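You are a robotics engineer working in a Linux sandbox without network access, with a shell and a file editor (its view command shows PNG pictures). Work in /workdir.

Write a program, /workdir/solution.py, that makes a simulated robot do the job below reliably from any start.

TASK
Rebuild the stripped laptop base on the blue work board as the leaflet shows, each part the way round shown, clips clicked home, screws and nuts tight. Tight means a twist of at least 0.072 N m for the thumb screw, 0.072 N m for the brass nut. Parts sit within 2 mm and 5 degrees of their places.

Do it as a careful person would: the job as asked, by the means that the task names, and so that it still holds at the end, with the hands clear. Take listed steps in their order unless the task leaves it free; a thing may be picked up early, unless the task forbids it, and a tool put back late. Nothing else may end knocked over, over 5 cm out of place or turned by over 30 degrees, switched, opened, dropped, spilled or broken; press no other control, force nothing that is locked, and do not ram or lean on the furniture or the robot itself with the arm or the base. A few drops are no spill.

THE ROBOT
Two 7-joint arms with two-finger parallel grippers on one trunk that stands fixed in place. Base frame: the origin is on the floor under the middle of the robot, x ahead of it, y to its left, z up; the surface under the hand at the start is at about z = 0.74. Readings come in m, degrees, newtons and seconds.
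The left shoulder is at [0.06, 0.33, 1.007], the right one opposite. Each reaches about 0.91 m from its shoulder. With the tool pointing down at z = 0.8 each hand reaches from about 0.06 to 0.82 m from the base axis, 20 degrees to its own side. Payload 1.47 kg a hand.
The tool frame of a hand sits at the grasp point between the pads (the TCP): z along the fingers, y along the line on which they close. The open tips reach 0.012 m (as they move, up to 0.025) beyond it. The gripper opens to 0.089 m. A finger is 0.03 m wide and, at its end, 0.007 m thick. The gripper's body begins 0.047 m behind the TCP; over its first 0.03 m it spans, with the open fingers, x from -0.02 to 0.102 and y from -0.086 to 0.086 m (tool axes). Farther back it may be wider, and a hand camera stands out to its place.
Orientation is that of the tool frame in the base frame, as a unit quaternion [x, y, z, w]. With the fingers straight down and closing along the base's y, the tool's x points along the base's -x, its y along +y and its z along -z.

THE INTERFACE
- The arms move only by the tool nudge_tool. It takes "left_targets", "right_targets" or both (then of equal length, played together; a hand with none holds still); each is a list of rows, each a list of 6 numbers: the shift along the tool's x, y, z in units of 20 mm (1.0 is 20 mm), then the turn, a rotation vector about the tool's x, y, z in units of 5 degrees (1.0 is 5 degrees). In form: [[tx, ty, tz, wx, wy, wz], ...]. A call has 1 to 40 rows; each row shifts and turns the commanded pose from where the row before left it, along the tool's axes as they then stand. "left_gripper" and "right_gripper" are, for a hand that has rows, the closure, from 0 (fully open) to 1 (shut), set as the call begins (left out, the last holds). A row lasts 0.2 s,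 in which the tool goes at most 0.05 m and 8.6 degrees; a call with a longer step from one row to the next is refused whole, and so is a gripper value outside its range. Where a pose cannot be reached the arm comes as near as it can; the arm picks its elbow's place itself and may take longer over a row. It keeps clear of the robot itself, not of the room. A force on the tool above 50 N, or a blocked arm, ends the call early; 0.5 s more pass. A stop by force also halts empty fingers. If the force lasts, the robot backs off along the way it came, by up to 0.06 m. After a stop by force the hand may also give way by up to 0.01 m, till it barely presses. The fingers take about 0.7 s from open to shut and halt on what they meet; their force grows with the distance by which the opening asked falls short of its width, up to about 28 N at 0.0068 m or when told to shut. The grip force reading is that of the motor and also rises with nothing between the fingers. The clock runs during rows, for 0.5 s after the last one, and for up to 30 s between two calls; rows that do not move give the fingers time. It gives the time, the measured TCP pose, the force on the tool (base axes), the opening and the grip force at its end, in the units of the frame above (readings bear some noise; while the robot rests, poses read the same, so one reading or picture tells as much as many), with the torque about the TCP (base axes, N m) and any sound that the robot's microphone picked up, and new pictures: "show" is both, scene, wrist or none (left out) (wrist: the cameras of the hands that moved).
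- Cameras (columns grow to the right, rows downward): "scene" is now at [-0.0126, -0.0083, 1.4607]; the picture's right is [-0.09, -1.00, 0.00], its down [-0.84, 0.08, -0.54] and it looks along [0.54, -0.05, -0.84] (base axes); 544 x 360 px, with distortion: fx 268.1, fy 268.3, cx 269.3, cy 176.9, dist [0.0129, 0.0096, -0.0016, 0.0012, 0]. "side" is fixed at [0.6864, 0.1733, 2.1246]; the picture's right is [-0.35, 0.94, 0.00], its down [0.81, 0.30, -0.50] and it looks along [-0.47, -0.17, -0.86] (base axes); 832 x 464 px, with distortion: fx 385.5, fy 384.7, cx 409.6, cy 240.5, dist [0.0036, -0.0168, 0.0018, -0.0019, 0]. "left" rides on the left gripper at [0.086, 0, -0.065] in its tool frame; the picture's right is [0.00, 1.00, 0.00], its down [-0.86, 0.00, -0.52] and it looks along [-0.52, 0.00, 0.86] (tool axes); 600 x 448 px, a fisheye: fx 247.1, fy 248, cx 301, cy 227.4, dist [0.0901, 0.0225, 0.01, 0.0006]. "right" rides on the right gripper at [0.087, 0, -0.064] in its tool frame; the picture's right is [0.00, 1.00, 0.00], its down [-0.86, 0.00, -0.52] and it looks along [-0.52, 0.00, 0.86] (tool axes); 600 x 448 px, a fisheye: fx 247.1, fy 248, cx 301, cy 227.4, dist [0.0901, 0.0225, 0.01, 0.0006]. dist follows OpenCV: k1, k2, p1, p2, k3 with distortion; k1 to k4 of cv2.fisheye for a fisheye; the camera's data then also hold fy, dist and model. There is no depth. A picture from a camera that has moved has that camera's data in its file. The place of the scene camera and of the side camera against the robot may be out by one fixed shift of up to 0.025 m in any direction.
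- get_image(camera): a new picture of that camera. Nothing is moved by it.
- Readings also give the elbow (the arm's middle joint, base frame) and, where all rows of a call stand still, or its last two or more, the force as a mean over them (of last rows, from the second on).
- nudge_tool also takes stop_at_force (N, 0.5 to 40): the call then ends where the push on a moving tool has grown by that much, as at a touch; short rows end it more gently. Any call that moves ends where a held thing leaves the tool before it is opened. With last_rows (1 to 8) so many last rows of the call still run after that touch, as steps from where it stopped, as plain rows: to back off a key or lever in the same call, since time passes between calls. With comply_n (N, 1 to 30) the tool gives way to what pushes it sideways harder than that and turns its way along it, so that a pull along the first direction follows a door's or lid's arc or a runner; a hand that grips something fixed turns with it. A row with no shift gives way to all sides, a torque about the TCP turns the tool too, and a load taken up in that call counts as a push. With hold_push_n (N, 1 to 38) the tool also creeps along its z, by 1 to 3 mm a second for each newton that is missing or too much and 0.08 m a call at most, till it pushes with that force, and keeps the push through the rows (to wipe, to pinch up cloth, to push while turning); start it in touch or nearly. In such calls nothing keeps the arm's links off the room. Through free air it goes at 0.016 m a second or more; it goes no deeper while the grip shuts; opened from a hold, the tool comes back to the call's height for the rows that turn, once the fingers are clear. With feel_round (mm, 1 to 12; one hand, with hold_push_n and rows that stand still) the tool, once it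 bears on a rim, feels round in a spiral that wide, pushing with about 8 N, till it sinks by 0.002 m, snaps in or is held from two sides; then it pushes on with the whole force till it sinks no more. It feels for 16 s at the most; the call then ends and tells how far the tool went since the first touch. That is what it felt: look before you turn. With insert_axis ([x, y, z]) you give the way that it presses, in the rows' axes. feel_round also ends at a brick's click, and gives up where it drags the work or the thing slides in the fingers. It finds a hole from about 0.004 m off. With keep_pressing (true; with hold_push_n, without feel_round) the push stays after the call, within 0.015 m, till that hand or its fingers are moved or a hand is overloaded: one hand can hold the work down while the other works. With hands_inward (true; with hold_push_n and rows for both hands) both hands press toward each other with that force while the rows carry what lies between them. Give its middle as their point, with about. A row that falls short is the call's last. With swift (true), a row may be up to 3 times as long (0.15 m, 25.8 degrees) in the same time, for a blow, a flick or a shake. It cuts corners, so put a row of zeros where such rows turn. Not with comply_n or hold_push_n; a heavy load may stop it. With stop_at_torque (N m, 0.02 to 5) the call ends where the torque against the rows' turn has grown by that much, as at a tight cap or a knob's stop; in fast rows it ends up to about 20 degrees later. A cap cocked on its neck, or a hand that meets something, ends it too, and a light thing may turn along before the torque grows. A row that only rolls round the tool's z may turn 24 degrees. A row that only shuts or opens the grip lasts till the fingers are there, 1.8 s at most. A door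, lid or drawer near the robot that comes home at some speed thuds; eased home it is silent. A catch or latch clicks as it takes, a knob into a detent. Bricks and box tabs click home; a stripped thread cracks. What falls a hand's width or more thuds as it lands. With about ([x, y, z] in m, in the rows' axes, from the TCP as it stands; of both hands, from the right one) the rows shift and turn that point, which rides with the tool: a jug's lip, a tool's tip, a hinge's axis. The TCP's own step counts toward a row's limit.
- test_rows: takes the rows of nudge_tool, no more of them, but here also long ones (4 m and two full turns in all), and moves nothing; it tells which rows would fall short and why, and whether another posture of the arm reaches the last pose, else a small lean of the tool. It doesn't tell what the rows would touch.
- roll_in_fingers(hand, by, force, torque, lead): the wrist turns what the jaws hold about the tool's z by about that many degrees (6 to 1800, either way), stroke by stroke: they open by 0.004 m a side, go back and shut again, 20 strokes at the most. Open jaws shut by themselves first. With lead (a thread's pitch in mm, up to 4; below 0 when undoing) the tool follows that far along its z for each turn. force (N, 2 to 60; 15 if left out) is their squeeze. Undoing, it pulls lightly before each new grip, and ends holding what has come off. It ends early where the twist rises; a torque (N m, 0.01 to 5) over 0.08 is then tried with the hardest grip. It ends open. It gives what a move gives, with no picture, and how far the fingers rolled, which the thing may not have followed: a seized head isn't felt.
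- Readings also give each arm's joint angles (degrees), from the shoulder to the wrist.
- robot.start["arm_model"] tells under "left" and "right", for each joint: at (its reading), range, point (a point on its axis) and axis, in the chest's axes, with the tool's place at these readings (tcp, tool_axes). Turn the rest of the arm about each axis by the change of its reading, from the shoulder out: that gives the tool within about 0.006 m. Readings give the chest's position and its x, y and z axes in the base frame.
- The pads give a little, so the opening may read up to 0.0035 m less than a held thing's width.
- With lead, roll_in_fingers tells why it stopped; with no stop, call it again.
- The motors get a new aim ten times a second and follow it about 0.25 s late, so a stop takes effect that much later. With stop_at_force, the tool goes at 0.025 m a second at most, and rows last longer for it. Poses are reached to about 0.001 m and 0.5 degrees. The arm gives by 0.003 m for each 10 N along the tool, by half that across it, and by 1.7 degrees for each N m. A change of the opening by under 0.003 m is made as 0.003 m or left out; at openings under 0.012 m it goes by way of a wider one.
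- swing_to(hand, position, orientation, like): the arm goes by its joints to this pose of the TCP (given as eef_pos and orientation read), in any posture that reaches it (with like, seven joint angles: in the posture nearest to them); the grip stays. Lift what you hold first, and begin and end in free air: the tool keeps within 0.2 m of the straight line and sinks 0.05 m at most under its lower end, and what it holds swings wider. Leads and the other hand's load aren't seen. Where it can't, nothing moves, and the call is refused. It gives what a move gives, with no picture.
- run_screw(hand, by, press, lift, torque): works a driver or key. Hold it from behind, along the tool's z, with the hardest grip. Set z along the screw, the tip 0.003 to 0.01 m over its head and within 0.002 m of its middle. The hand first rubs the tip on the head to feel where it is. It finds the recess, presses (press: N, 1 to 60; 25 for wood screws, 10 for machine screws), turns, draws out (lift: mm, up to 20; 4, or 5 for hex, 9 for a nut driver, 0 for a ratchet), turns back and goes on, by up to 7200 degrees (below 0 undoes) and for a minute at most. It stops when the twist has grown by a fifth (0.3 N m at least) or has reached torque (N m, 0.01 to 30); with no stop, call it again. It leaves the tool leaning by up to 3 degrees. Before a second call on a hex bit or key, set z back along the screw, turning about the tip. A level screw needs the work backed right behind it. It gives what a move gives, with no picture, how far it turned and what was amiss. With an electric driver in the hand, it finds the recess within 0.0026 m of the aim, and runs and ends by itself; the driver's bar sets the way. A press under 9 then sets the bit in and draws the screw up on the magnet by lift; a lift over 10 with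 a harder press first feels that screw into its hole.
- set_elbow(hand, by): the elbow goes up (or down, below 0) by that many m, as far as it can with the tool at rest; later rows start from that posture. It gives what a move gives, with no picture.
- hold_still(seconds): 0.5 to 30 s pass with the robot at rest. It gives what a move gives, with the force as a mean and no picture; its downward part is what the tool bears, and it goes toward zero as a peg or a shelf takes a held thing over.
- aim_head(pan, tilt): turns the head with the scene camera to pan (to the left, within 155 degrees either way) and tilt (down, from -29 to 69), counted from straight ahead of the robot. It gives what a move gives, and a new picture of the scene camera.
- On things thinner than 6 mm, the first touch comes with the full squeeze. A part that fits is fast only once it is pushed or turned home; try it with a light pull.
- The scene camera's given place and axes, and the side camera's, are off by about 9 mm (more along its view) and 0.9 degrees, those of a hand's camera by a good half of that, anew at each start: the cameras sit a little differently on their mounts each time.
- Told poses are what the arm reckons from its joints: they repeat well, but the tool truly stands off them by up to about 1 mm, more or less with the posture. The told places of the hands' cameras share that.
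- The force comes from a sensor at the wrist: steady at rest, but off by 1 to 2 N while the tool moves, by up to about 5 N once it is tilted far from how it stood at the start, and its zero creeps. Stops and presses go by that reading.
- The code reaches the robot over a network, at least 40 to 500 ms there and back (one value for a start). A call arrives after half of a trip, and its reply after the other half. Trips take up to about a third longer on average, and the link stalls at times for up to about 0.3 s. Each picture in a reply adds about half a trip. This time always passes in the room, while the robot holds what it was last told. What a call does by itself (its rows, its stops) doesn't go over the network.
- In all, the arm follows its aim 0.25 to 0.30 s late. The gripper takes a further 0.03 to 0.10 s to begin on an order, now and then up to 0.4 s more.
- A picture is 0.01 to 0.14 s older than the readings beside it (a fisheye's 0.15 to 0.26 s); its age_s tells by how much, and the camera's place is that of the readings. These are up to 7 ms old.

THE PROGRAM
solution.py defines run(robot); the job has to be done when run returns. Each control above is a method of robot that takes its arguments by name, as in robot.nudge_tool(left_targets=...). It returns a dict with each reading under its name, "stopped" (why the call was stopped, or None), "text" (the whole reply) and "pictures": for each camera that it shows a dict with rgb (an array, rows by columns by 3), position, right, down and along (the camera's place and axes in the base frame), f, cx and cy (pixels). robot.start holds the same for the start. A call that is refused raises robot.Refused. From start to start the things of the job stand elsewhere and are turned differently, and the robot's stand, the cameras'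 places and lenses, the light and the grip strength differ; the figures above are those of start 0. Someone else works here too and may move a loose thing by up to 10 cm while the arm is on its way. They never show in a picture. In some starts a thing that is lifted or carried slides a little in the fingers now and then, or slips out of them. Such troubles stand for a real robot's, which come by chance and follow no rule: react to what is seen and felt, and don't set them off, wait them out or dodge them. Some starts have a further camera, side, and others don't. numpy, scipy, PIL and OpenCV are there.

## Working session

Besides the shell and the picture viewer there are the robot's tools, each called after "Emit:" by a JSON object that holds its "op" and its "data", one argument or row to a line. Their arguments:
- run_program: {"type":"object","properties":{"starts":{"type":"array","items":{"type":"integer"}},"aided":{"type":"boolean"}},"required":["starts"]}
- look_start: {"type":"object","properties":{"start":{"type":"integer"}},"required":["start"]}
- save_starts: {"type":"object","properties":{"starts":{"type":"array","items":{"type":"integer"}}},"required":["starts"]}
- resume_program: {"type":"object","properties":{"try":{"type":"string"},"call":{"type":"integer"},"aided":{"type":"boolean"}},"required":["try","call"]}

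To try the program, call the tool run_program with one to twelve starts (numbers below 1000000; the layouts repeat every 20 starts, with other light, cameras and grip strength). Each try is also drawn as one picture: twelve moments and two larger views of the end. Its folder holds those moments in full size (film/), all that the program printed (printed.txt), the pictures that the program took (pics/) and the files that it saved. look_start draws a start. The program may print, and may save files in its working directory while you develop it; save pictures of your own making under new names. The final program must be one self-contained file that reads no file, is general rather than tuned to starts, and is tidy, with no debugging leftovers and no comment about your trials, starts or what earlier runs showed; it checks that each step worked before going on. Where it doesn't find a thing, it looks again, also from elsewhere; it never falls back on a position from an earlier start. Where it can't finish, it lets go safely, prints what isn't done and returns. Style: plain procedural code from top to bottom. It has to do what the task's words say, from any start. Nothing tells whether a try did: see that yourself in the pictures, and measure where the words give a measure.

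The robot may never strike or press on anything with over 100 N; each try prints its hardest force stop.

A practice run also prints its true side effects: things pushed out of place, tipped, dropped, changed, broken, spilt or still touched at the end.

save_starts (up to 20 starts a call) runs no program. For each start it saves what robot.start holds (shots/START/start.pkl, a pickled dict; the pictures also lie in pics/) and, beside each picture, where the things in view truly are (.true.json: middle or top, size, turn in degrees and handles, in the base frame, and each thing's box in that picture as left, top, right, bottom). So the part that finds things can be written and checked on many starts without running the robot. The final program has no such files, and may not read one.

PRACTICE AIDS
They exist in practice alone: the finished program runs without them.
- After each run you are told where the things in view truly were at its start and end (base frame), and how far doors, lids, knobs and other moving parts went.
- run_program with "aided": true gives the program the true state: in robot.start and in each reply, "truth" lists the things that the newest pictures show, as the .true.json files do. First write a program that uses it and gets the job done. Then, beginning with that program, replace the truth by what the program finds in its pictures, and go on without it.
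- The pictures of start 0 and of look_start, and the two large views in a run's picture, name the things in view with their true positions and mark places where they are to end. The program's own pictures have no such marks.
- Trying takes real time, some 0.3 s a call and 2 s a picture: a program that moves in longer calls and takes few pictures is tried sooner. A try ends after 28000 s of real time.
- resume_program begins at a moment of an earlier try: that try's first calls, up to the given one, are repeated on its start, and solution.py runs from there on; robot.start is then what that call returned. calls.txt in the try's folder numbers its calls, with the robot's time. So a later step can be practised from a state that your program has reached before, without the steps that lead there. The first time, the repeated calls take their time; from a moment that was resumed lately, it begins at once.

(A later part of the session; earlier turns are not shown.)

```bash
cd /workdir/dev; cat z_run.py; cat p8_about.py; cat xj.txt; cat jolt.py
```

```text
# ---------------------------------------------------------------- the job

def run(robot):
    """Finds everything, fits the parts in order as long as each step works, and takes the hands away."""
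    world.update(robot=robot, readings=dict(robot.start), mounts={}, rays={}, aims={}, failed=[], unreached=[], doubts=[],
                 upset=False, snapped=False, slipped=set())
    steps = list(STEPS)
    if take_stock():
        while steps and do_step(steps[0]):
            steps.pop(0)
    if "board" in world:
        for hand in HANDS:
            park(hand)
    for step in world["doubts"]:
        print(f"A {step[0]} is in its seat, but could not be felt to be tight.")
    print("Not done: " + ", ".join(step[0] for step in steps) if steps else "All parts are fitted.")
# ---------------------------------------------------------------- getting about

def within_reach(hand, pose, nearest=230):
    """The pose, moved to where the arm reaches with ease and keeps off the leaflet and the other arm's shoulder."""
    pose = pose.copy()
    pose[0, 3] = min(pose[0, 3], on_board(110, 0, 0)[0])
    for whose, least, most in ((other_hand(hand), 200, np.inf), (hand, nearest, 690)):
        distance, bearing = from_shoulder(whose, pose[:3, 3])
        pose[:2, 3] += (np.clip(distance, least, most) - distance) * turn("z", bearing)[:2, 0]
    return pose


def overlooking(hand, point, height, wrist=None):
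    """A pose from which the hand's camera sees the surroundings of a point."""
    wrist = 180 - 140 * side_of(hand) if wrist is None else wrist
    return within_reach(hand, upright(hand, [*point[:2], level_of_board() + height], wrist) @ shift(-40, 0, 0), 290)


def raised(pose, height):
    return shift(0, 0, max(level_of_board() + height - pose[2, 3], 0)) @ pose


def clear_of_things(pose, gap, room):
    """The pose, raised till the fingertips have some room under them."""
    points = carry(pose, finger_points(0, gap, 5))
    return shift(0, 0, max((heights_under(points, world["things"]) + room - points[:, 2]).max(), 0)) @ pose


def easy_wrist(hand):
    return float(np.clip(present_wrist_angle(hand), 60, 300))


def unwind(hand):
    """Goes up, and brings the arm into an easy posture."""
    move({hand: [raised(tool_pose(hand), 160)]})
    pose = within_reach(hand, upright(hand, tool_pose(hand)[:3, 3], easy_wrist(hand)), 350)
    if not swing(hand, pose):
        move({hand: [pose]})
        if flipped(hand) or not close(tool_pose(hand), pose, 5, 3):
            any(swing(hand, parking_pose(hand, wrist, 260)) for wrist in (180, 90, 270))


def skimming(pose, thing, plan):
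    """Stops on the way to a pose, or to just above it, that keep a held thing low over what lies under it."""
    corners = corners_of(SHAPES[thing["name"]])
    bulk = itertools.product(*[np.linspace(low, high, 2 + int((high - low) / 10)) for low, high in zip(corners.min(0), corners.max(0))])
    load = np.r_[carry(plan["grip"], list(bulk)), finger_points(plan["width"], plan["width"], 0)]
    stops = poses_through(plan["hand"], [pose], 20)
    points = np.array([carry(stop, load) for stop in stops])
    needs = (np.maximum(highest_near(points, all_but(thing), 8), level_of_board() + 9) + 7 - points[..., 2]).max(1)
    apart = np.abs(np.arange(len(stops))[:, None] - np.arange(len(stops)))
    lifts = (needs - 8 * np.maximum(apart - 1, 0)).max(1)
    return [shift(0, 0, max(lift, 0)) @ stop for lift, stop in zip(lifts, stops)]


def overhead(hand, pose, height):
    """Stops that lead up, across and down to a pose."""
    now = aim_of(hand)
    stops = [] if close(shift(0, 0, pose[2, 3] - now[2, 3]) @ now, pose, 15, 15) else [raised(now, height), raised(pose, height)]
    return [stop for stop, end in zip(stops, (now, pose)) if stop[2, 3] > end[2, 3] + 1] + [pose]


def travel(hand, pose, gap=None, rest=2, height=85, load=None):
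    """Goes to a pose, empty or with a load; if the arm's posture is in the way, it takes a better one and tries again."""
    for attempt in range(2):
        if attempt or wound_up(hand) or flipped(hand):
            note("UNWIND", attempt, inverse(pose) @ tool_pose(hand), reading(hand, "joint angles"))
            unwind(hand)
        stops = skimming(pose, *load) if load else overhead(hand, pose, height)
        reply = move({hand: stops}, None if gap is None else {hand: gap}, 25 if load else 45, rest)
        if close(tool_pose(hand), stops[-1], 5, 3) and not flipped(hand) or "left the tool" in reply["text"]:
            break


def parking_pose(hand, wrist, height=150):
    return upright(hand, [400, 520 * side_of(hand), level_of_board() + height], wrist)


def park(hand):
    pose = parking_pose(hand, easy_wrist(hand))
    if math.dist(tool_pose(hand)[:3, 3], pose[:3, 3]) > 60:
        travel(hand, pose, rest=0)


# ---------------------------------------------------------------- learning where everything is

def find_base(views):
    sightings = [s for view in views for s in find("base", [view], (500, 0), (250, 400), 745, 3)]
    return max((s for s in sightings if s["rating"] > 1.5), key=rating_of, default=None)


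def locate_base():
    """Finds the base in the first pictures, or else from higher up and farther back. Tells whether it did."""
    pictures = world["robot"].start["pictures"]
    base = find_base([make_view(hand, pictures[hand]) for hand in HANDS])
    for x, y in ((400, 150), (330, 200), (470, 130)):
        if base is None:
            move({hand: [shift(x, y * side_of(hand), 1040) @ DOWN] for hand in HANDS}, rest=2)
            base = find_base([look(hand) for hand in HANDS])
    if base is not None:
        note("base", base["pose"], base["rating"])
        base.update(pose=laid_flat("base", base["pose"]), fitted=True)
        world.update(base=base, things=[base], board={"name": "board", "pose": base["pose"]})
    return base is not None


def survey_middle(hand):
    views = []
    for x, y in ((-150, 70 * side_of(hand)), (-20, 0)):
        travel(hand, overlooking(hand, on_board(x, y, 0), 145), FULL_GAP)
        views.append(look(hand))
    return views


def survey_ends():
    """Pictures of both ends of the board, taken with both hands at once."""
    views = []
    for x, y in ((-160, 400), (-160, 240), (-50, 240), (50, 240), (50, 400), (-50, 400)):
        move({hand: [overlooking(hand, on_board(x, y * side_of(hand), 0), 145)] for hand in HANDS}, dict.fromkeys(HANDS, FULL_GAP), rest=1)
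        views += [look(hand) for hand in HANDS]
    return views


def calibrate(hand):
    """Looks at the bare base from many sides and touches its floor, to learn how the hand's camera sits.

    Returns two wide views of the base's surroundings, or None if the pictures don't agree."""
    views = survey_middle(hand)
    sightings = find("base", views[-1:], on_board(0, 0, 0)[:2], (30, 30), level_of_board(), 1) or [world["base"]]
    base = fit(SHAPES["base"], laid_flat("base", sightings[0]["pose"]), views, [9, 9, 9, 0.1, 0.1, 2], (12, 6, 3, 2))[0]
    for wrist in (140, 55, -30):
        move({hand: [upright(hand, carry(base, [-20, -55, 60]), 180 - side_of(hand) * wrist)]}, {hand: 0}, rest=2)
        views.append(look(hand))
    mount, base, agreement = solve_mount(views, base)
    note("mount", hand, mount[:3, 3], base, agreement)
    if agreement < 0.3:
        return None
    pose = tool_pose(hand)
    pose[:2, 3] = carry(base, [-20, -55, 0])[:2]
    advance(hand, pose @ shift(0, 0, 60), 4)
    rise = tool_pose(hand)[2, 3] - tip_length(0) + 0.3 - carry(base, [-20, -55, 0])[2]
    world["mounts"][hand] = shift(0, 0, -rise) @ mount
    world["base"]["pose"] = world["board"]["pose"] = shift(0, 0, rise) @ base
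    note("calibrated", hand, rise, world["base"]["pose"])
    travel(hand, parking_pose(hand, 180 - 140 * side_of(hand)), rest=0)
    return [remounted(view, world["mounts"][hand]) for view in views[:2]]


def doubt(name, pose):
    """How much speaks against a sighting: it is off the table or of a known thing, or a small thing would lie in another."""
    middle = middle_of(name, pose)
    x, y, _ = carry(inverse(world["board"]["pose"]), middle)
    if not (-238 < x < 170 and abs(y) < 550):
        return 10
    if any(thing["name"] == name and math.dist(middle_of(name, thing["pose"]), middle) < 10 for thing in world["things"]):
        return 10
    points = middle + [(3, 0, 0), (-3, 0, 0), (0, 3, 0), (0, -3, 0)]
    loose = [thing for thing in world["things"] if thing["name"] not in (name, "support") and not thing.get("fitted")]
    return 1.5 * (name in SMALL and np.any(heights_under(points, loose) > max(middle[2], level_of_board() + 1)))


def search(name, views, count, centre, extent, heights):
    """The likeliest things of a kind within an extent of a centre, at about one of these heights over the board."""
    sightings = [s for height in heights for s in find(name, views, centre[:2], extent, level_of_board() + height, 2 + 3 * count)]
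    for sighting in sightings:
        sighting.update(rating=sighting["rating"] - doubt(name, sighting["pose"]), misses=0, fumbles=0)
    found = []
    for _ in range(count):
        best = max(sightings, key=rating_of, default=None)
        if best and best["rating"] > (0.5 if name in GRIPS else 1.5):
            found.append(best)
            note("found", name, best["pose"], best["rating"])
            for view in views:
                explain([best], view, 300)
            sightings = [s for s in sightings if s is not best and (
                math.dist(middle_of(name, s["pose"]), middle_of(name, best["pose"])) > 3 * SHAPES[name][0]["radius"]
                or suitability(name, s["pose"], best_views(name, s["pose"], views, 3)) > 0.3)]
    return found


def pad_under(thing):
    """The pad that a part lies on at first, and that stays behind as an obstacle."""
    corners = 0.7 * SHAPES[thing["name"]][0]["corners"]
    low, high = corners.min(0), corners.max(0)
    return {"name": "support", "pose": thing["pose"].copy(), "solids": [box(low[0], high[0], low[1], high[1], -20, -0.5, "pink")]}


def take_stock():
    """Finds the base, calibrates both hand cameras on it, and finds the parts. Tells whether it could."""
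    if not locate_base():
        return False
    for hand in HANDS:
        pose = parking_pose(hand, 180 - 140 * side_of(hand), 200)
        if not swing(hand, pose):
            move({hand: [pose]})
    views = []
    for hand in HANDS:
        wide = calibrate(hand) or calibrate(hand)
        if wide is None:
            return False
        views += wide
    views += survey_ends()
    for view in views:
        view.pop("usual", None)
    world["board"]["pose"] = fit(SHAPES["board"], world["board"]["pose"], views, [2, 2, 0.01, 0.01, 0.01, 0.5], (5, 3, 2, 1.5))[0]
    for view in views:
        explain([world["base"]], view, 3000)
    for name in ("mainboard", "battery", "drive", "fan", "heat sink", "foam", "memory", "port card", "switch card",
                 "processor", "radio card", "cell", "speaker", "nut", "jack", "sticker", "screw", "pad"):
        count = max(1, sum(step[0] == name for step in STEPS))
        found = search(name, views, count, on_board(-45, 0, 0), (190, 510), [RESTS.get(name, 0)])
        world["things"] += found + [pad_under(thing) for thing in found if name in RESTS]
    return True


def account_for(views, sought=None):
    """Marks the known things in the views: all of them, or those near a thing that is sought."""
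    known = [other for other in all_but(sought) if other["name"] in SHAPES and (
        sought is None or math.dist(other["pose"][:2, 3], sought["pose"][:2, 3]) < 60 + SHAPES[other["name"]][0]["radius"])]
    for view in views:
        explain(known, view, 15)
    return views


def survey_round(point):
    """Pictures of the surroundings of a point, taken with the nearer hand."""
    hand, views = min(HANDS, key=lambda hand: from_shoulder(hand, point)[0]), []
    park(other_hand(hand))
    for offset in ((-50, -60, 0), (-50, 60, 0), (50, 60, 0), (50, -60, 0)):
        travel(hand, overlooking(hand, point + offset, 125, easy_wrist(hand)), FULL_GAP)
        views.append(look(hand))
    return account_for(views)


def overview(hand):
    """A picture of the base and its surroundings from high above, always from the same place."""
    park(other_hand(hand))
    travel(hand, within_reach(hand, shift(*on_board(-40, 0, 172)) @ turn("z", 180) @ DOWN), FULL_GAP, 3)
    return look(hand)


def changed_places(name, before, after):
    """Points at which two overviews differ and the later one has a thing's colours, the clearest first."""
    grid = carry(world["board"]["pose"], np.mgrid[-220:150:1.25, -330:330:1.25, 0:1][..., 0].transpose(1, 2, 0))
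    grid[..., 2] = highest_near(grid, built(), 2) + 2
    old, new = (cv2.GaussianBlur(sample(view["tones"], project(view, grid)), (0, 0), 0.8) for view in (before, after))
    beyond = np.maximum(new - cv2.dilate(old, np.ones((3, 3))), cv2.erode(old, np.ones((3, 3))) - new).clip(0)
    changes = np.clip(np.linalg.norm(beyond / [0.08, 0.07, 0.04], axis=-1) - 0.7, 0, 1)
    changes *= np.max([likeness(new, colour) for colour in set(skin(name)[2]) - {COLOUR_NAMES.index("any")}], 0)
    changes *= in_sight(after, grid.reshape(-1, 3)).reshape(changes.shape)
    size = np.sort(np.ptp(skin(name)[0], axis=0))
    changes = cv2.GaussianBlur(changes, (0, 0), math.sqrt(size[1] * size[2]) / 4)
    for _ in range(3):
        place = grid.reshape(-1, 3)[changes.argmax()]
        note("change", place, changes.max())
        if changes.max() > 0.1:
            yield place
        changes[np.linalg.norm(grid - place, axis=-1) < 10 + 0.7 * size[2]] = 0


def look_for(name, point, before):
    """Yields sightings of a missing part: where the overview has changed, round a point, then ever farther off. The weak ones come last."""
    for place in changed_places(name, before, overview(before["camera"])):
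        yield {"name": name, "pose": shift(*place - skin(name)[0].mean(0) * [1, 1, 0]), "rating": 2, "misses": 0, "fumbles": 0}
    centres, weak = [on_board(x, y, 0) for x in (-125, 35) for y in (-375, -125, 125, 375)], []
    for centre in [point] + sorted(centres, key=lambda centre: math.dist(centre, point)):
        found = search(name, survey_round(centre), 2, centre, (125, 140), (0, 10))
        weak += [sighting for sighting in found if sighting["rating"] <= 2]
        yield from (sighting for sighting in found if sighting["rating"] > 2)
    yield from sorted(weak, key=rating_of, reverse=True)[:3]


def watch(tag):
    look("left")
    T = DEV["last"] or []
    T = T["things"] if isinstance(T, dict) else T
    near = [t for t in T if "screw" in t["name"] and abs(t["centre"][2] - 0.763) < 0.004]
    note("WATCH", tag, [(t["centre"], t.get("turn", t.get("yaw"))) for t in near] if near and ("turn" in near[0] or "yaw" in near[0]) else near[:1], "tw", twist_at("right", 0), gap_of("right"), present_wrist_angle("right"))
def tighten(step, hand):
    seat = seat_of(step)
    if hand != "right":
        park(hand); hand = "right"
    travel("left", within_reach("left", shift(*on_board(-50, 275, 110)) @ turn("z", 180) @ DOWN), 0)
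    swept = carry(seat, [(*point, 0) for radius in (12, 18, 24) for point in arc(0, 0, radius, 0, 355, 72)])
    height = max(heights_under(swept, built()).max() - seat[2, 3], 4)
    point = set_round_head(hand, seat[:3, 3] + [0, 0, height + tip_length(12)], easy_wrist(hand), 19)
    watch("start")
    for k in range(9):
        run_down(hand, point, 1); watch("D")
    rng = np.random.default_rng(world["layout"])
    order = "BBBCCCAAA" + "".join(rng.permutation(list("AAAABBBBCCCCDDDD")))
    if world["layout"] % 3 == 0: order = "S" + order
    for m in order:
        if time.time() - DEV["t0"] > 3500: break
        wrist = float(rng.uniform(130, 230))
        if m == "A":
            roll(hand, point, wrist, 19); ask("roll_in_fingers", hand=hand, by=120, force=25, torque=0.12, lead=0.05)
        elif m == "B":
            roll(hand, point, wrist, 19); ask("roll_in_fingers", hand=hand, by=120, force=20, lead=0.05)
        elif m == "C":
            roll(hand, point, wrist + 40, 16.5); world["aims"].pop(hand); t0 = twist_at(hand, 0)
            roll(hand, point, wrist - 45, 4, stop_at_torque=0.12); note("C", wrist + 40 - present_wrist_angle(hand), twist_at(hand, 0) - t0)
        elif m == "D":
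            run_down(hand, point, 1)
        else:
            roll(hand, point, wrist, 19); world["aims"].pop(hand); watch("s0"); set_gap(hand, 4); watch("s0")
            for a in range(1, 8):
                play({hand: [aim_of(hand)] + [aim_of(hand) @ turn("z", 3)] * 2}); watch("s")
        watch(m)
    let_go_of_head(hand)
    return True
globals().update(watch=watch, tighten=tighten)
from drift2 import *
res={}
for d in sorted(glob.glob(f'/workdir/runs/{sys.argv[1]}_*')):
    world.update(rays={}); rows=[]; b=None; extra=''; last=None; poses={}
    for l in open(d+'/log.txt'):
        if 'roll_in_fingers' in l: extra=re.search(r'rolled: (-?[\d.]+)',l)[1].split('.')[0]+('t' if 'twist' in l else '')
        if 'torque grew' in l: extra='T'
        if 'left the tool' in l: extra='L'
        m=re.match(r'\s*\d+ p(\d+) +([\d.]+) WATCH (\w+) (.*) tw (\S+) (\S+) (\S+)',l)
        if not m: continue
        v=finish(load(f'{d}/p{int(m[1]):03d}.pkl')); T=v['truth']; T=T['things'] if isinstance(T,dict) else T
        base=[t for t in v['things'] if t['name']=='base'][0]['pose']
        sc=[t for t in T if 'screw' in t['name'] and abs(t['centre'][2]-.763)<.004]
        # the cards against the floor round them, by image alignment
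        off=[]
        b=fit(SHAPES['base'],base if b is None else b,[v],[2,2,.01,.01,.01,.6],(3,2,1.5))[0]
        for i in (4,5):
            st=STEPS[i]; p,a=fit(SHAPES[st[0]],b@shift(*st[2]),[v],[3,3,.01,.01,.01,3],(4,2,1.5))
            e=inverse(b@shift(*st[2]))@p; off+=[e[0,3],e[1,3],0.3*yaw_of(e)]
        rows.append(dict(m=m[3],t=float(m[2]),yaw=sc[0]['yaw'] if sc else None,off=np.array(off),extra=extra,tw=float(m[5]),wrist=float(m[7]),base=b[:2,3].copy())); extra=''
    res[d[-3:]]=rows
    s=''
    for p,r in zip(rows,rows[1:]):
        dy='?' if r['yaw'] is None or p['yaw'] is None else int(-wrap(r['yaw']-p['yaw']))
        j=np.linalg.norm(r['off']-p['off'])
        s+=f" {r['m']}{'('+r['extra']+')' if r['extra'] else ''}{dy}"+(f'[{j:.1f}]' if j>0.35 else '')
    print(d[-3:],s)
pickle.dump(res,open('/tmp/jolt.pkl','wb'))
for m in 'ABCD':
    J=[np.linalg.norm(r['off']-p['off']) for rows in res.values() for p,r in zip(rows[9:],rows[10:]) if r['m']==m]
    if J: print(m,len(J),np.percentile(J,[50,75,90,100]).round(2))
```

```bash
cd /workdir/dev; ls ../runs | tail -15; python jolt.py 038 2>&1 | cut -c1-700; for d in ../runs/038_*; do echo $d; grep -h "WATCH s" $d/log.txt | sed 's/\[.*\]//' | awk '{printf "%s ", $(NF-2)}'; echo; done
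```

```text
035_start315
036_start315
037_start315
038_start161
038_start163
038_start205
038_start209
038_start217
038_start220
038_start227
038_start233
038_start250
038_start252
038_start274
038_start276
161  D-100 D-101 D-133 D-101 D-111 D-101 D-109 D52 D2 B(120)22 B(120)3 B(120)3 C0 C1 C0 A(1t)1 A(1t)0 A(120)3 A(10t)1 D(T)0 B(120)2 C1 D(T)0 B(120)2 B(120)3 C0 A(20t)1 C1 A(17t)0 D1 C0 B(120)3 A(1t)0 D1
163  D-100 D-115 D-99 D-115 D-100 D-110 D-102 D90 D(T)0 s00 s00 s0 s0 s0 s0 s0 s1 s0 S0 B(120)21 B(120)3 B(120)3 C1 C0 C1 A(2t)0 A(2t)0 A(22t)1 C0 D(T)0 C1 A(2t)0 D1 A(11t)1 D1 C0 A(2t)0 B(120)3 B(120)2 B(120)2 D(T)0 B(120)2[0.4] A(29t)1 C1
205  D-109 D-106 D-100 D-116 D-112 D-99 D-117 D50 D15 B(120)11 B(120)2 B(120)3 C0 C1 C1 A(17t)1 A(1t)0 A(21t)1 B(120)3 A(2t)0 C1 A(10t)4 D1 C0 C6 A(21t)1 B(120)3 D44 B(120)0 A(120)28 D1 B(120)0 D0 C0
209  D-100 D-107 D-100 D-112 D-101 D-110 D-101 D-108 D(T)40 s00 s00 s(L)0 s0 s0 s0 s0 s0 s0 S0 B(120)21 B(0)0 B(0)0 C1[0.4] C(L)1 C(L)1 A(1t)0 A(1t)1 A(0)0 C0 B(120)2 A(0)0 B(120)2 C(T)0 D(L)1 D1 A(1t)0 B(120)2 D(L)0 C1 C(L)0 B(16)1 A(0)0 D(L)0 A(0)0
217  D-116[0.8] D-100 D-111 D-104 D-107 D-101 D-108 D(T)36[0.4] D5 B(120)37 B(120)3 B(120)2 C(T)1 C0 C1 A(17t)1 A(17t)0 A(2t)0 D1 B(120)3 D1[0.4] B(120)2 D0 C1[0.4] C(T)0 B(120)2 A(1t)0 A(22t)1 D1 C0 A(120)3 C0 B(120)2 A(1t)0
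220  D-102 D-111 D-114 D-119 D-100 D-110 D-103 D47 D(T)-1 s00 s00 s1 s1 s0 s0 s0 s1 s0 S0 B(120)27 B(120)3 B(120)3 C2 C1 C0 A(2t)1 A(17t)0 A(2t)0 A(11t)1 C2 A(16t)0 C0 A(76t)3 B(120)2 B(120)7 B(120)2 D1 D1 B(120)1 C0 D(T)0 C1 A(2t)0 D0
227  D-100 D-109 D-100 D-113 D-102 D-107 D-101 D-109 D46 B(120)22 B(120)3 B(120)3 C1 C0 C0[0.5] A(1t)1 A(2t)0[0.4] A(17t)0 A(2t)1 C0[0.4] B(0)0 C1 A(2t)0[0.4] D1 A(30t)2[0.4] B(120)3 B(120)2 D1[0.4] D1 A(11t)0 D(L)0 B(120)2 C1 C0
233  D-100[0.4] D-112 D-126 D-116 D-115 D-124 D-100 D(T)82 D2 B(120)25 B(120)3 B(120)3 C0 C1 C0 A(120)3 A(22t)1 A(2t)1 B(120)2 A(11t)0 A(2t)1[0.4] D1 C0 A(2t)1 B(120)2 B(120)2 B(120)3 C(T)0 A(2t)0 C(T)0 D(T)1 D0 C1 D(T)0
250  D-107 D-109 D-117 D-118 D-118 D-126 D-122 D109 D2 B(120)31 B(120)2 B(120)7 C1 C0 C1 A(1t)0 A(1t)0 A(1t)1 A(1t)0 D1 C0 B(120)2 C2 B(120)2 A(58t)2 D1 A(31t)1 C0 D0 B(120)2 B(120)2 A(1t)0 D1 C0
252  D-99 D-114 D-120 D-101 D-110 D-101 D-111 D51 D8 s00[0.4] s00 s0 s1 s0 s0 s0 s1 s2 S0 B(120)10[0.4] B(120)2 B(120)3[0.4] C0 C1[0.4] C0[0.4] A(1t)0 A(2t)1 A(2t)0 B(120)2 B(120)2 C0 B(120)3 A(17t)1 B(120)2 C1 D1 C0 A(2t)0 D1 A(2t)0 A(2t)1 D1 D0 C1
274  D-100 D-112 D-102 D-108 D-102 D-107 D-101 D22 D2 B(120)26 B(120)3 B(120)2 C1 C1 C0 A(1t)0 A(1t)1 A(1t)0 C1 D(T)0 B(120)3 C1[0.4] D(T)0 B(120)2 B(120)2 A(1t)1 C0 B(120)2 A(21t)1 C0 D(T)1 A(1t)0 A(1t)1 D(T)0
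276  D-100 D-118 D-118 D-100 D-111 D-101 D-111 D62 D(T)0 B(120)26 B(120)3 B(120)3 C0 C1 C0 A(1t)0 A(120)5 A(1t)0[0.4] C0 C1 B(120)3 B(120)3 D1 B(120)2 A(120)3 B(120)2 D(T)-1 C1 D1 A(22t)0 C1 A(1t)0 D1 A(17t)0
A 84 [0.16 0.21 0.25 0.4 ]
B 84 [0.16 0.23 0.27 0.44]
C 84 [0.16 0.22 0.32 0.54]
D 48 [0.15 0.22 0.28 0.37]
../runs/038_start161
-0.01 
../runs/038_start163
0.00 -0.01 -0.01 0.03 0.03 0.01 0.02 0.02 0.02 0.05 
../runs/038_start205
-0.01 
../runs/038_start209
0.00 -0.02 0.00 0.00 -0.01 -0.01 0.00 0.00 0.00 0.00 
../runs/038_start217
-0.01 
../runs/038_start220
0.01 0.00 -0.01 0.05 0.08 0.06 0.04 0.04 0.02 0.01 
../runs/038_start227
0.00 
../runs/038_start233
0.00 
../runs/038_start250
0.01 
../runs/038_start252
0.01 0.01 0.00 0.05 0.04 0.00 0.05 0.05 0.06 0.07 
../runs/038_start274
-0.01 
../runs/038_start276
0.02 
```

```bash
cd /workdir/dev; cat p4_robot.py; sed -n 1,60p p7_plan.py | cut -c1-200; grep -n "STEPS =" -A22 p*.py | cut -c1-220
```

```text
# ---------------------------------------------------------------- moving the hands

HANDS = ("left", "right")
DOWN = np.diag([-1.0, 1.0, -1.0, 1.0])
FULL_GAP = 88.8
REACH = 712.0

world = {}


def ask(control, **arguments):
    """Makes a call and keeps its readings. A call that is refused counts as stopped."""
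    try:
        reply = getattr(world["robot"], control)(**arguments)
    except world["robot"].Refused as refusal:
        reply = {**world["robot"].hold_still(seconds=0.5), "stopped": "refused", "text": f"stopped: {refusal}"}
    world["readings"].update(reply)
    world["snapped"] |= bool(re.search("heard:.*(snap|click)", reply["text"]))
    world["slipped"].update(re.findall(r"\((\w+) hand\): the held thing left the tool", reply["text"]))
    world["aims"].pop(arguments.get("hand"), None)
    return reply


def side_of(hand):
    return 1 if hand == "left" else -1


def other_hand(hand):
    return HANDS[1 - HANDS.index(hand)]


def reading(hand, name):
    return np.array(world["readings"][f"{hand}_{name}"], float)


def tool_pose(hand):
    pose = shift(*1000 * reading(hand, "eef_pos"))
    pose[:3, :3] = Rotation.from_quat(reading(hand, "orientation")).as_matrix()
    return pose


def gap_of(hand):
    return 1000 * float(reading(hand, "finger_gap"))


def tip_length(gap):
    """How far the fingertips reach beyond the tool's point; they swing on an arc as they close."""
    return math.sqrt(54.5 ** 2 - (gap / 2 - 8.5) ** 2) - 29


def fingers(gap, margin=0.0):
    """The two fingers as solids in the tool's frame: pad, backing and link."""
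    solids = []
    for half_width, inner, outer, behind, length in ((15, 0, 7, 0, 40), (11, 7, 14, 17, 43), (20, 3, 48, 45, 50)):
        end = tip_length(gap) - behind + margin
        for side in (1, -1):
            y0, y1 = sorted([side * (gap / 2 + inner - margin), side * (gap / 2 + outer + margin)])
            solids.append(box(-half_width - margin, half_width + margin, y0, y1, end - length, end, "black"))
    return solids


def from_shoulder(hand, point):
    """Distance and bearing of a point from a hand's shoulder, seen from above."""
    x, y = np.array(point[:2]) - 1000 * np.array(world["readings"]["arm_model"][hand]["point"][0][:2])
    return math.hypot(x, y), math.degrees(math.atan2(y, x))


def wrist_angle(hand, pose):
    """The turn of the wrist that a pose needs, from 0 to 360; the wrist cannot pass from one end to the other."""
    return (yaw_of(pose @ DOWN) - from_shoulder(hand, pose[:3, 3])[1]) % 360


def present_wrist_angle(hand):
    joint = reading(hand, "joint angles")[6]
    by_joint = 180 + side_of(hand) * joint
    return by_joint + wrap(wrist_angle(hand, tool_pose(hand)) - by_joint)


def upright(hand, point, wrist):
    """The tool pointing down at a point, with the wrist at the given angle."""
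    return shift(*point) @ turn("z", wrist + from_shoulder(hand, point)[1]) @ DOWN


def aim_of(hand):
    """The pose that the motors aim at. Rows count from it, and the tool stands within a millimetre of it."""
    return world["aims"].get(hand, tool_pose(hand))


def aim_after(hand, poses, text):
    """Where the motors aim after a call that was to go through these poses."""
    tool, aim = tool_pose(hand), poses[-1]
    if "row's line" in text:
        row = min(int(re.search(r"stopped in row (\d+)", text)[1]), len(poses) - 1)
        way = unit((poses[row] - poses[row - 1])[:3, 3])
        aim = shift(*way * (way @ (tool - poses[row])[:3, 3])) @ poses[row]
        return aim if close(aim, tool, 2, 2) else tool
    if "stopped" in text or "out of reach" in text:
        return tool
    if np.linalg.norm(reading(hand, "force")) > 3 or not close(poses[-3:][0], aim, 10, 4):
        return aim if close(aim, tool, 6, 4) else tool
    off = inverse(aim) @ tool
    return aim @ shift(*0.25 * off[:3, 3]) @ spin(0.25 * rotation_of(off)) if close(aim, tool, 1.4, 1.5) else tool


def play(poses, **options):
    """One call: each hand goes from its aim, the first of its poses, through the others, one row for each."""
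    for hand, mine in poses.items():
        steps = [inverse(before) @ after for before, after in zip(mine, mine[1:])]
        options[f"{hand}_targets"] = [np.round(np.r_[step[:3, 3] / 20, rotation_of(step) / 5], 6).tolist() for step in steps]
    reply = ask("nudge_tool", **options)
    for hand, mine in poses.items():
        world["aims"][hand] = tool_pose(hand) if "hold_push_n" in options else aim_after(hand, mine, reply["text"])
    return reply


def poses_through(hand, stops, stride):
    """Poses a row apart that lead from a hand's aim through the given stops, turning the way that its wrist allows."""
    poses, wrist = [aim_of(hand)], present_wrist_angle(hand)
    for stop in stops:
        start = poses[-1]
        yaws = [yaw_of(pose @ DOWN) for pose in (start, stop)]
        leans = [rotation_of(turn("z", -yaw) @ pose @ DOWN) for yaw, pose in zip(yaws, (start, stop))]
        sweep = from_shoulder(hand, stop[:3, 3])[1] - from_shoulder(hand, start[:3, 3])[1]
        twist = wrap(yaws[1] - yaws[0])
        if abs(wrist + twist - sweep - 180) > max(192, abs(wrist - 180) + 8):
            twist -= math.copysign(360, wrist + twist - sweep - 180)
        wrist += twist - sweep
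        way = stop[:3, 3] - start[:3, 3]
        count = math.ceil(max(np.linalg.norm(way) / stride, math.hypot(twist, np.linalg.norm(leans[1] - leans[0])) / 8.2, 1))
        for share in np.arange(1, count + 1) / count:
            poses.append(shift(*start[:3, 3] + share * way) @ turn("z", yaws[0] + share * twist)
                         @ spin(leans[0] + share * (leans[1] - leans[0])) @ DOWN)
    return poses


def closure(gap):
    return float(np.clip(1 - gap / FULL_GAP, 0, 1))


def move(paths, gaps=None, stride=45.0, rest=0, **options):
    """Takes each hand through its list of stops, then rests for some rows. Returns the last reply."""
    poses = {hand: poses_through(hand, stops, stride) for hand, stops in paths.items()}
    count = max(len(mine) for mine in poses.values()) + rest
    poses = {hand: mine + mine[-1:] * (count - len(mine)) for hand, mine in poses.items()}
    options.update({f"{hand}_gripper": closure(gap) for hand, gap in (gaps or {}).items()})
    for first in range(0, count - 1, 40):
        reply = play({hand: mine[first:first + 41] for hand, mine in poses.items()}, **options)
        if reply["stopped"] or "out of reach" in reply["text"]:
            break
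    return reply


def stay(hand, rows, **options):
    return play({hand: [aim_of(hand)] * (rows + 1)}, **options)


def set_gap(hand, gap):
    return stay(hand, 1, **{f"{hand}_gripper": closure(gap)})


def advance(hand, pose, force, stride=2.0):
    """Goes toward a pose till it meets a force. Returns how far short of the pose it ended."""
    move({hand: [pose]}, stride=stride, stop_at_force=force)
    return float((pose[:3, 3] - tool_pose(hand)[:3, 3]) @ pose[:3, 2])


def withdraw(hand, distance, rest=0):
    move({hand: [aim_of(hand) @ shift(0, 0, -distance)]}, stride=8, rest=rest)


def pushed(hand, pose, depth):
    """The aim that presses straight down from a pose; under load the arm also gives outward, away from its shoulder."""
    outward = turn("z", from_shoulder(hand, pose[:3, 3])[1])[:3, 0]
    return shift(*-depth * (0.5 * outward + [0, 0, 1])) @ pose


def roll(hand, point, wrist, gap, offset=0, **options):
    """Sets the fingers, then turns the upright tool about a point, offset from it along its x, till the wrist stands at an angle."""
    first = present_wrist_angle(hand)
    angles = np.linspace(first, wrist, 2 + int(abs(wrist - first) / (8 if offset else 23)))
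    poses = [upright(hand, point, angle) @ shift(offset, 0, 0) for angle in angles]
    return play({hand: [aim_of(hand)] * 2 + poses}, **{f"{hand}_gripper": closure(gap)}, **options)


def flipped(hand):
    """Whether the tool points down with the wrist turned over, which leaves it little room to turn."""
    return tilt_of(tool_pose(hand) @ DOWN) < 10 and abs(reading(hand, "joint angles")[4]) > 75


def wound_up(hand):
    """Whether an empty hand points down with the shoulder's joints turned far against each other, near their ends."""
    joints = reading(hand, "joint angles")
    return tilt_of(tool_pose(hand) @ DOWN) < 10 and reading(hand, "grasp_force") < 5 and max(abs(joints[0] - 10), abs(joints[2])) > 100


def swing(hand, pose, like=None):
    """Goes by the joints to a pose in free air, by default with the elbow above the line from shoulder to hand. Tells whether it could."""
    side = side_of(hand)
    like = like or [-side * from_shoulder(hand, pose[:3, 3])[1], 5, 0, 110, 0, 65, side * (wrist_angle(hand, pose) - 180)]
    orientation = Rotation.from_matrix(pose[:3, :3]).as_quat().tolist()
    return ask("swing_to", hand=hand, position=(pose[:3, 3] / 1000).tolist(), orientation=orientation, like=like)["stopped"] != "refused"


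# ---------------------------------------------------------------- what goes where, and how it is held

# The leaflet's steps: each part, what it is fitted to, and its place there.
STEPS = [
    ("fan", "base", (68, -104, 1.5)),
    ("speaker", "base", (-90, 100, 0)),
    ("speaker", "base", (-90, -100, 0)),
    ("drive", "base", (-22, 80, 0.8)),
    ("switch card", "base", (35, 85, 4.7)),
    ("port card", "base", (-25, 134, 4.7)),
    ("jack", "base", (36.3, 138.5, 0)),
    ("mainboard", "base", (-18, -58, 7)),
    ("screw", "mainboard", (-46, 80, 1.6)),
    ("screw", "mainboard", (46, -8, 1.6)),
    ("processor", "mainboard", (10, -34, 4.6)),
    ("heat sink", "mainboard", (10, -34, 9)),
    ("nut", "mainboard", (10, -6, 10.6)),
    ("nut", "mainboard", (10, -62, 10.6)),
    ("memory", "mainboard", (24, 38, 4.6)),
    ("memory", "mainboard", (-28, 38, 4.6)),
    ("cell", "mainboard", (-32, -59, 3.6)),
    ("radio card", "mainboard", (-34, -26, 4.6)),
    ("battery", "base", (76, 34, 0)),
]

# How a part is lowered: the height of its guides or pegs over the seat, the force that ends the way down,
# and the greatest height over the seat at which it is let go.
ENTRIES = {
    "fan": (10, 9, 1.5), "speaker": (9, 7, 1.5), "drive": (5, 9, 2.6), "switch card": (6, 7, 1.5), "port card": (6, 7, 1.5),
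    "jack": (4.5, 9, 3), "mainboard": (8, 7, 1.8), "screw": (6, 4, 3.2), "processor": (6, 4, 7), "heat sink": (14, 5, 2.6),
    "nut": (7.5, 4, 4.2), "memory": (3, 6, 1.8), "cell": (4.5, 4, 5), "radio card": (3.5, 4, 3.5), "battery": (7, 9, 2.6),
}

# Grips in the part's frame, the best first: x, y and height of the fingertips, bearing of the closing line, width.
GRIPS = {
    "fan": [(0, 0, 6, 90, 56)],
    "speaker": [(0, y, z, 0, 16) for z in (5.5, 8.5) for y in (0, 7, -7)] + [(0, 0, 9.7, 90, 48)],
    "drive": [(0, 0, 2.5, 90, 54), (0, 0, 4.5, 90, 54)],
    "switch card": [(0, 0, 3.2, 0, 14)],
    "port card": [(0, 4, 2.8, 90, 14)],
    "jack": [(-6, 0, 6, 90, 16), (0, -9, 7.8, 0, 14), (-10, 0, 6, 90, 16)],
    "mainboard": [(10, -34, 9.2, 90, 59)],
    "screw": [(0, 0, 6, 0, 12.3)],
    "processor": [(0, 0, -1, 0, 35)],
    "heat sink": [(1.5, 0, 2, 90, 5.8)],
    "nut": [(0, 0, 4, 0, 12.4)],
    "memory": [(0, y, 0.3, 0, 30) for y in (0, 8, -8)],
    "cell": [(0, 3, -0.3, 0, 20)],
    "radio card": [(0, 0, -0.3, 90, 30)],
    "battery": [(0, y, 9, 0, 48) for y in (0, 15, -15)],
}

# The turns about its upright axis with which a part fits equally well, with room for the fingers.
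TURNS = {"speaker": (0, 180), "switch card": (0, 180), "screw": range(0, 360, 30), "nut": range(0, 360, 30)}

# Where the fingertips press a part home: bearing of the closing line, gap, and height of the part's top.
# The drive is pressed at its edges only.
PRESSES = {
    "fan": (90, 38, 10), "drive": (90, 46, 8), "jack": (0, 0, 13), "processor": (0, 0, 2.7), "memory": (90, 20, 4.2),
    "cell": (90, 0, 3.2), "radio card": (0, 0, 2.9), "battery": (90, 60, 18), "speaker": (90, 30, 13),
p7_plan.py:4:STEPS = [
p7_plan.py-5-    ("fan", "base", (68, -104, 1.5)),
p7_plan.py-6-    ("speaker", "base", (-90, 100, 0)),
p7_plan.py-7-    ("speaker", "base", (-90, -100, 0)),
p7_plan.py-8-    ("drive", "base", (-22, 80, 0.8)),
p7_plan.py-9-    ("switch card", "base", (35, 85, 4.7)),
p7_plan.py-10-    ("port card", "base", (-25, 134, 4.7)),
p7_plan.py-11-    ("jack", "base", (36.3, 138.5, 0)),
p7_plan.py-12-    ("mainboard", "base", (-18, -58, 7)),
p7_plan.py-13-    ("screw", "mainboard", (-46, 80, 1.6)),
p7_plan.py-14-    ("screw", "mainboard", (46, -8, 1.6)),
p7_plan.py-15-    ("processor", "mainboard", (10, -34, 4.6)),
p7_plan.py-16-    ("heat sink", "mainboard", (10, -34, 9)),
p7_plan.py-17-    ("nut", "mainboard", (10, -6, 10.6)),
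p7_plan.py-18-    ("nut", "mainboard", (10, -62, 10.6)),
p7_plan.py-19-    ("memory", "mainboard", (24, 38, 4.6)),
p7_plan.py-20-    ("memory", "mainboard", (-28, 38, 4.6)),
p7_plan.py-21-    ("cell", "mainboard", (-32, -59, 3.6)),
p7_plan.py-22-    ("radio card", "mainboard", (-34, -26, 4.6)),
p7_plan.py-23-    ("battery", "base", (76, 34, 0)),
p7_plan.py-24-]
p7_plan.py-25-
p7_plan.py-26-# How a part is lowered: the height of its guides or pegs over the seat, the force that ends the way down,
```

```bash
cd /workdir/runs; ls 038_start161 | head; grep -h "roll_in_fingers" 038_*/log.txt | sed 's/^ *[0-9]* *p[0-9]* *[0-9.]* //' | sed 's/[0-9]\+\(\.[0-9]\+\)\?/N/g' | sort | uniq -c | sort -rn | cut -c1-500 | head -20; grep -h "roll_in_fingers" 038_start161/log.txt | cut -c1-600 | head -8; ls 028_start300; grep -n roll_in 028_start300/calls.txt | cut -c1-400
```

```text
calls.txt
film
film.png
log.txt
p001.pkl
p002.pkl
p003.pkl
p004.pkl
p005.pkl
p006.pkl
     86    !! roll_in_fingers fingers rolled: N | strokes: N
     74    !! roll_in_fingers fingers rolled: N | strokes: N | stopped: the twist at the wrist rose to the torque asked for
      4    !! roll_in_fingers fingers rolled: N | strokes: N | stopped: the jaws are shut, and hold nothing
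      3    !! roll_in_fingers fingers rolled: N | strokes: N | stopped: the grip shut on nothing
      1    !! roll_in_fingers fingers rolled: N | strokes: N | stopped: it turns too hard, or the strokes slip, at about N N m
 176 p051  366.2    !! roll_in_fingers fingers rolled: 120.0 | strokes: 4
 179 p052  384.1    !! roll_in_fingers fingers rolled: 120.0 | strokes: 3
 182 p053  401.2    !! roll_in_fingers fingers rolled: 120.0 | strokes: 3
 194 p057  428.9    !! roll_in_fingers fingers rolled: 1.0 | strokes: 2 | stopped: the twist at the wrist rose to the torque asked for
 197 p058  441.8    !! roll_in_fingers fingers rolled: 1.0 | strokes: 2 | stopped: the twist at the wrist rose to the torque asked for
 200 p059  453.6    !! roll_in_fingers fingers rolled: 120.0 | strokes: 2
 203 p060  467.4    !! roll_in_fingers fingers rolled: 10.0 | strokes: 2 | stopped: the twist at the wrist rose to the torque asked for
 209 p062  489.3    !! roll_in_fingers fingers rolled: 120.0 | strokes: 3
calls.txt
film
film.png
pics
printed.txt
solution.py
556:556 1276.5 s roll_in_fingers
558:558 1289.8 s roll_in_fingers
748:748 1833.5 s roll_in_fingers
750:750 1846.8 s roll_in_fingers
791:791 1976.4 s roll_in_fingers
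793:793 1990.0 s roll_in_fingers
```

```bash
cd /workdir/dev; cat mkrun.py | cut -c1-300; grep -v "^SPOTS" devhead.py | cut -c1-260 | head -120; cat build.sh; grep -h "too hard" ../runs/038_*/log.txt; grep -n '"screw"\|"nut"' p2_models.py | cut -c1-260
```

```text
"""python mkrun.py 'plan dict or ALL' [states: L=path ...] -> e_run.py   (L f: fresh start with a saved stock)"""
import sys,pickle,zlib,base64
plans=sys.argv[1]; states={}; limit=int(sys.argv.pop(2))
if plans=='ALL': plans='{L: list(range(19)) for L in range(20)}'
for a in sys.argv[2:]:
    L,p=a.split('='); st=pickle.load(open('/workdir/runs/'+p,'rb'))
    st['dev']={k:st['dev'][k] for k in ('calls','pics')}
    if 'stock' in p and L.endswith('f'): st['dev']={'calls':0,'pics':0}; st['fresh']=True; [t.update(misses=0,fumbles=0,fallen=False) for t in st['things']]; st['aims']={}
    states[int(L.rstrip('f'))]=base64.b64encode(zlib.compress(pickle.dumps(st))).decode()
open('/workdir/dev/e_run.py','w').write(f"""STATES={states!r}
LIMIT={limit}
PLANS={plans}
def run(robot):
    begin(robot)
    L = list(STATES)[0] if len(PLANS) == 1 and STATES else layout(robot)
    begin(robot, STATES.get(L)); world["layout"] = L
    try:
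        if L not in STATES:
            if not take_stock(): print("NO STOCK"); return
            save_state("stock")
        elif world.pop("fresh", None):
            for hand in HANDS:
                pose = parking_pose(hand, 180 - 140 * side_of(hand), 200)
                if not swing(hand, pose): move({{hand: [pose]}})
        for i in PLANS[L]:
            if isinstance(i, str): exec(i); continue
            if isinstance(i, float): DEV["p"] = i; continue
            note("STEP", i, STEPS[i][0]); ok = do_step(STEPS[i]); save_state(i)
            if not ok: print("FAILED", i, STEPS[i][0]); note("FAILED", i)
            if not ok and i in (7, 10, 11): break
        for hand in HANDS: park(hand)
        note("END")
    except Exception:
        traceback.print_exc()
""")

import pickle, time, traceback, zlib, base64
np.set_printoptions(precision=2, suppress=True, linewidth=200)
DEV = {"calls": 0, "pics": 0, "t0": time.time(), "keys": set()}
def show(x):
    if isinstance(x, np.ndarray) and x.shape == (4, 4): return f"[{x[:3,3]} r{rotation_of(x).round(1)}]"
    if isinstance(x, (float, np.floating)): return f"{x:.2f}"
    return str(x)
def note(*items):
    with open("log.txt", "a") as f: f.write(f"{DEV['calls']:4d} p{DEV['pics']:03d} {world['readings']['time']:6.1f} " + " ".join(show(x) for x in items) + "\n")
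_ask = ask
def ask(control, **arguments):
    DEV["calls"] += 1
    if time.time() - DEV["t0"] > LIMIT: note("TIME LIMIT"); raise TimeoutError("dev time limit")
    reply = _ask(control, **arguments)
    with open("replies.txt", "a") as f: f.write(f"#{DEV['calls']} {control} { {k: (len(v) if 'targets' in k else v) for k, v in arguments.items()} }\n{reply['text']}\n")
    if "truth" in reply: DEV["truth"] = reply["truth"]
    odd = [l for l in reply["text"].splitlines() if not l.startswith(("time", "left_", "right_", "chest", "head pan", "left joints", "right joints", "taken")) and "as much as was asked" not in l and l.strip()]
    if odd and control != "get_image": note("   !!", control, " | ".join(odd)[:300])
    return reply
_look = look
def look(camera):
    view = _look(camera)
    DEV["pics"] += 1
    keep = {k: v for k, v in view.items() if k not in ("picture", "tones", "usual")}
    keep["png"] = cv2.imencode(".png", view["picture"].astype(np.uint8))[1]
    keep["things"] = world.get("things"); keep["truth"] = DEV.pop("truth", None); DEV["last"] = keep["truth"]; keep["gap"] = gap_of(camera) if camera in HANDS else 0
    pickle.dump(keep, open(f"p{DEV['pics']:03d}.pkl", "wb"))
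    return view
def save_state(tag):
    pickle.dump({**{k: v for k, v in world.items() if k not in ("robot", "rays", "readings")}, "dev": dict(DEV), "arm_model": world["readings"]["arm_model"]}, open(f"state_{tag}.pkl", "wb"))
    note("STATE", tag, "real", round(time.time() - DEV["t0"]))
def begin(robot, state=None):
    world.update(robot=robot, readings=dict(robot.start), mounts={}, rays={}, aims={}, failed=[], unreached=[], doubts=[], upset=False, snapped=False, slipped=set())
    if state:
        state = pickle.loads(zlib.decompress(base64.b64decode(state)))
        DEV.update(state.pop("dev"), t0=time.time()); world["readings"].setdefault("arm_model", state.pop("arm_model")); world.update(state); world["slipped"] = set()
def layout(robot):
    things = robot.start.get("truth") or []
    things = things["things"] if isinstance(things, dict) else things
    seen = [np.array(t["centre"][:2]) * 1000 for t in things]
    costs = [sum(min(30, min(math.dist(p, q) for q in SPOTS[L])) for p in seen) for L in range(20)]
    note("LAYOUT", int(np.argmin(costs)), np.sort(costs)[:3], len(seen))
    return int(np.argmin(costs))
_bring = bring
def bring(thing, plan, pose):
    rng = DEV.setdefault("rng", np.random.default_rng(int(abs(thing["pose"][0, 3]) * 1000)))
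    hand = plan["hand"]
    if DEV.get("drops", 0) < 1 or tilt_of(pose @ DOWN) > 20 or plan["purpose"] != "put": return _bring(thing, plan, pose)
    DEV["drops"] -= 1
    move({hand: [aim_of(hand) @ shift(0, 0, -12)]}, stride=4)
    if not still_held(thing, plan): return False
    if wound_up(hand) or flipped(hand): unwind(hand)
    stops = skimming(pose, thing, plan)
    inside = [i for i, s in enumerate(stops) if np.all(np.abs((inverse(world["base"]["pose"]) @ s)[:2, 3]) < [120, 165])] or [len(stops) - 1]
    k = max(int(rng.choice(inside)) - 1, 1)
    move({hand: stops[:k]}, stride=25)
    move({hand: stops[k:k + 2] or stops[-1:]}, {hand: min(plan["width"] + 8, FULL_GAP)}, stride=12, rest=1)
    note("DROPPED", thing["name"], (inverse(world["base"]["pose"]) @ tool_pose(hand) @ plan["grip"])[:3, 3])
    return still_held(thing, plan)
_do_step = do_step
def do_step(step):
    DEV["drops"] = int(DEV.get("p", 0))
    return _do_step(step)
def fake_flip(i):
    """Turns a part over by the hand-over, to practise on it."""
    step = STEPS[i]; name = step[0]; note("FLIP", name); world.update(upset=False, failed=[])
    thing = next_part(step, iter(())); plan = approach(thing, seat_of(step))
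    if plan is None: return
    corners = corners_of(SHAPES[name]); top = corners[:, 2].max() + corners[:, 2].min()
    F = shift(0, 0, top) @ turn("x", 180); keep = SHAPES[name]
    SHAPES[name] = [dict(s, corners=carry(F, s["corners"]), middle=carry(F, s["middle"]), normals=s["normals"] @ F[:3, :3].T, limits=s["limits"] + (s["normals"] @ F[:3, :3].T) @ F[:3, 3],
        edges=[(carry(F, e[0]), carry(F, e[1]), F[:3, :3] @ e[2], F[:3, :3] @ e[3], e[4]) for e in s["edges"]]) for s in keep]
    try:
        thing["pose"] = thing["pose"] @ F
        plan = plan_grasp(thing, seat_of(step), [plan["hand"]]); hand = plan["hand"]
        note("flip plan", plan["purpose"], plan["held"], plan["cost"])
        travel(hand, plan["tool"] @ shift(0, 0, -19), plan["gap"], height=62)
        if plan["purpose"] == "hand over": move_part(thing, step, plan)
    finally:
        SHAPES[name] = keep; thing["pose"] = thing["pose"] @ F
    DEV["upset"] = True; save_state(f"flip{i}")
_next_part = next_part
def next_part(step, leads):
    if DEV.pop("upset", None): world["upset"] = True
    return _next_part(step, leads)
def show_underside(i):
    step = STEPS[i]; thing = next_part(step, iter(())); plan = approach(thing, seat_of(step)); note("SHOW", step[0])
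    if plan and take(thing, plan):
        giver = plan["hand"]; taker = other_hand(giver)
        if bring(thing, plan, shift(430, 0, level_of_board() + 190) @ turn("z", 90 * side_of(giver)) @ DOWN @ turn("y", 90)):
            travel(taker, tool_pose(giver) @ shift(0, 0, 90) @ turn("x", 180) @ shift(-45, 0, 0), FULL_GAP); look(taker); park(taker)
            lay_down(thing, plan, seat_of(step))
def pinch_trials(i, variants):
    step = STEPS[i]; seat = world["base"]["pose"]; world.update(upset=False, failed=[])
    thing = next_part(step, iter(()))
    for preload, squeezes in variants:
        DEV.update(preload=preload, squeezes=squeezes); world["failed"] = []; thing.update(fumbles=0, misses=0)
        plan = approach(thing, seat)
        if plan is None: note("TRIAL lost"); return
        ok = take(thing, plan)
        if ok: lay_down(thing, plan, seat)
        kept = ok and not thing.pop("lost", False)
        note("TRIAL", step[0], preload, squeezes, "grounded", plan["grounded"], "took", ok, "kept", kept)
        thing["fallen"] = not kept
    DEV.pop("preload"); DEV.pop("squeezes")
def measure_twist(hand, point, offset):
    set_gap(hand, 16.5); stay(hand, 2); f0, m0 = reading(hand, "force"), reading(hand, "moment")
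    set_gap(hand, 10); out = []
    for angle in (0, 3, 3):
        play({hand: [aim_of(hand)] + [aim_of(hand) @ shift(-offset, 0, 0) @ turn("z", angle * k / 2) @ shift(offset, 0, 0) for k in (1, 2)]})
        f, m = reading(hand, "force") - f0, reading(hand, "moment") - m0
        out.append((m[2], (m + np.cross((tool_pose(hand)[:3, 3] - point) / 1000, f))[2]))
    note("TWIST", np.ravel(out) * 100)
def measure_by_rolling_unused(hand, point, height):
    if DEV.get("edge") and height < 6.6:
        point = set_round_head(hand, point - [0, 0, 0.5], 200, 19); roll(hand, point, 200, 19)
        for torque in (0.08, 0.12): ask("roll_in_fingers", hand=hand, by=120, force=25, torque=torque, lead=0.05)
        let_go_of_head(hand)
_tighten = tighten
cd /workdir/dev; sh mk.sh; cat core.py devhead.py $1 > ../solution.py; python -c "import ast;ast.parse(open('../solution.py').read())"; python -m pyflakes ../solution.py 2>/dev/null
 221 p076  557.7    !! roll_in_fingers fingers rolled: 16.0 | strokes: 3 | stopped: it turns too hard, or the strokes slip, at about 0.16 N m
139:    "screw": [
151:    "nut": [
181:    "nut": [np.eye(4), turn("y", 90)],
182:    "screw": [turn("y", 90), turn("x", 180)],
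193:ROUND = ("screw", "nut", "cell")
194:SMALL = ("screw", "nut", "jack", "speaker")
206:    "screw": [turn("z", angle) @ turn("y", 90) for angle in range(0, 360, 30)] + [turn("x", 180)],
207:    "nut": [turn("z", angle) @ turn("y", 90) for angle in range(0, 360, 30)] + [np.eye(4)],
211:UPENDED = {"screw": shift(0, 0, 11.4) @ OVERTURNED, "nut": shift(0, 0, 10) @ OVERTURNED, "cell": shift(0, 0, 3.2) @ OVERTURNED}
```

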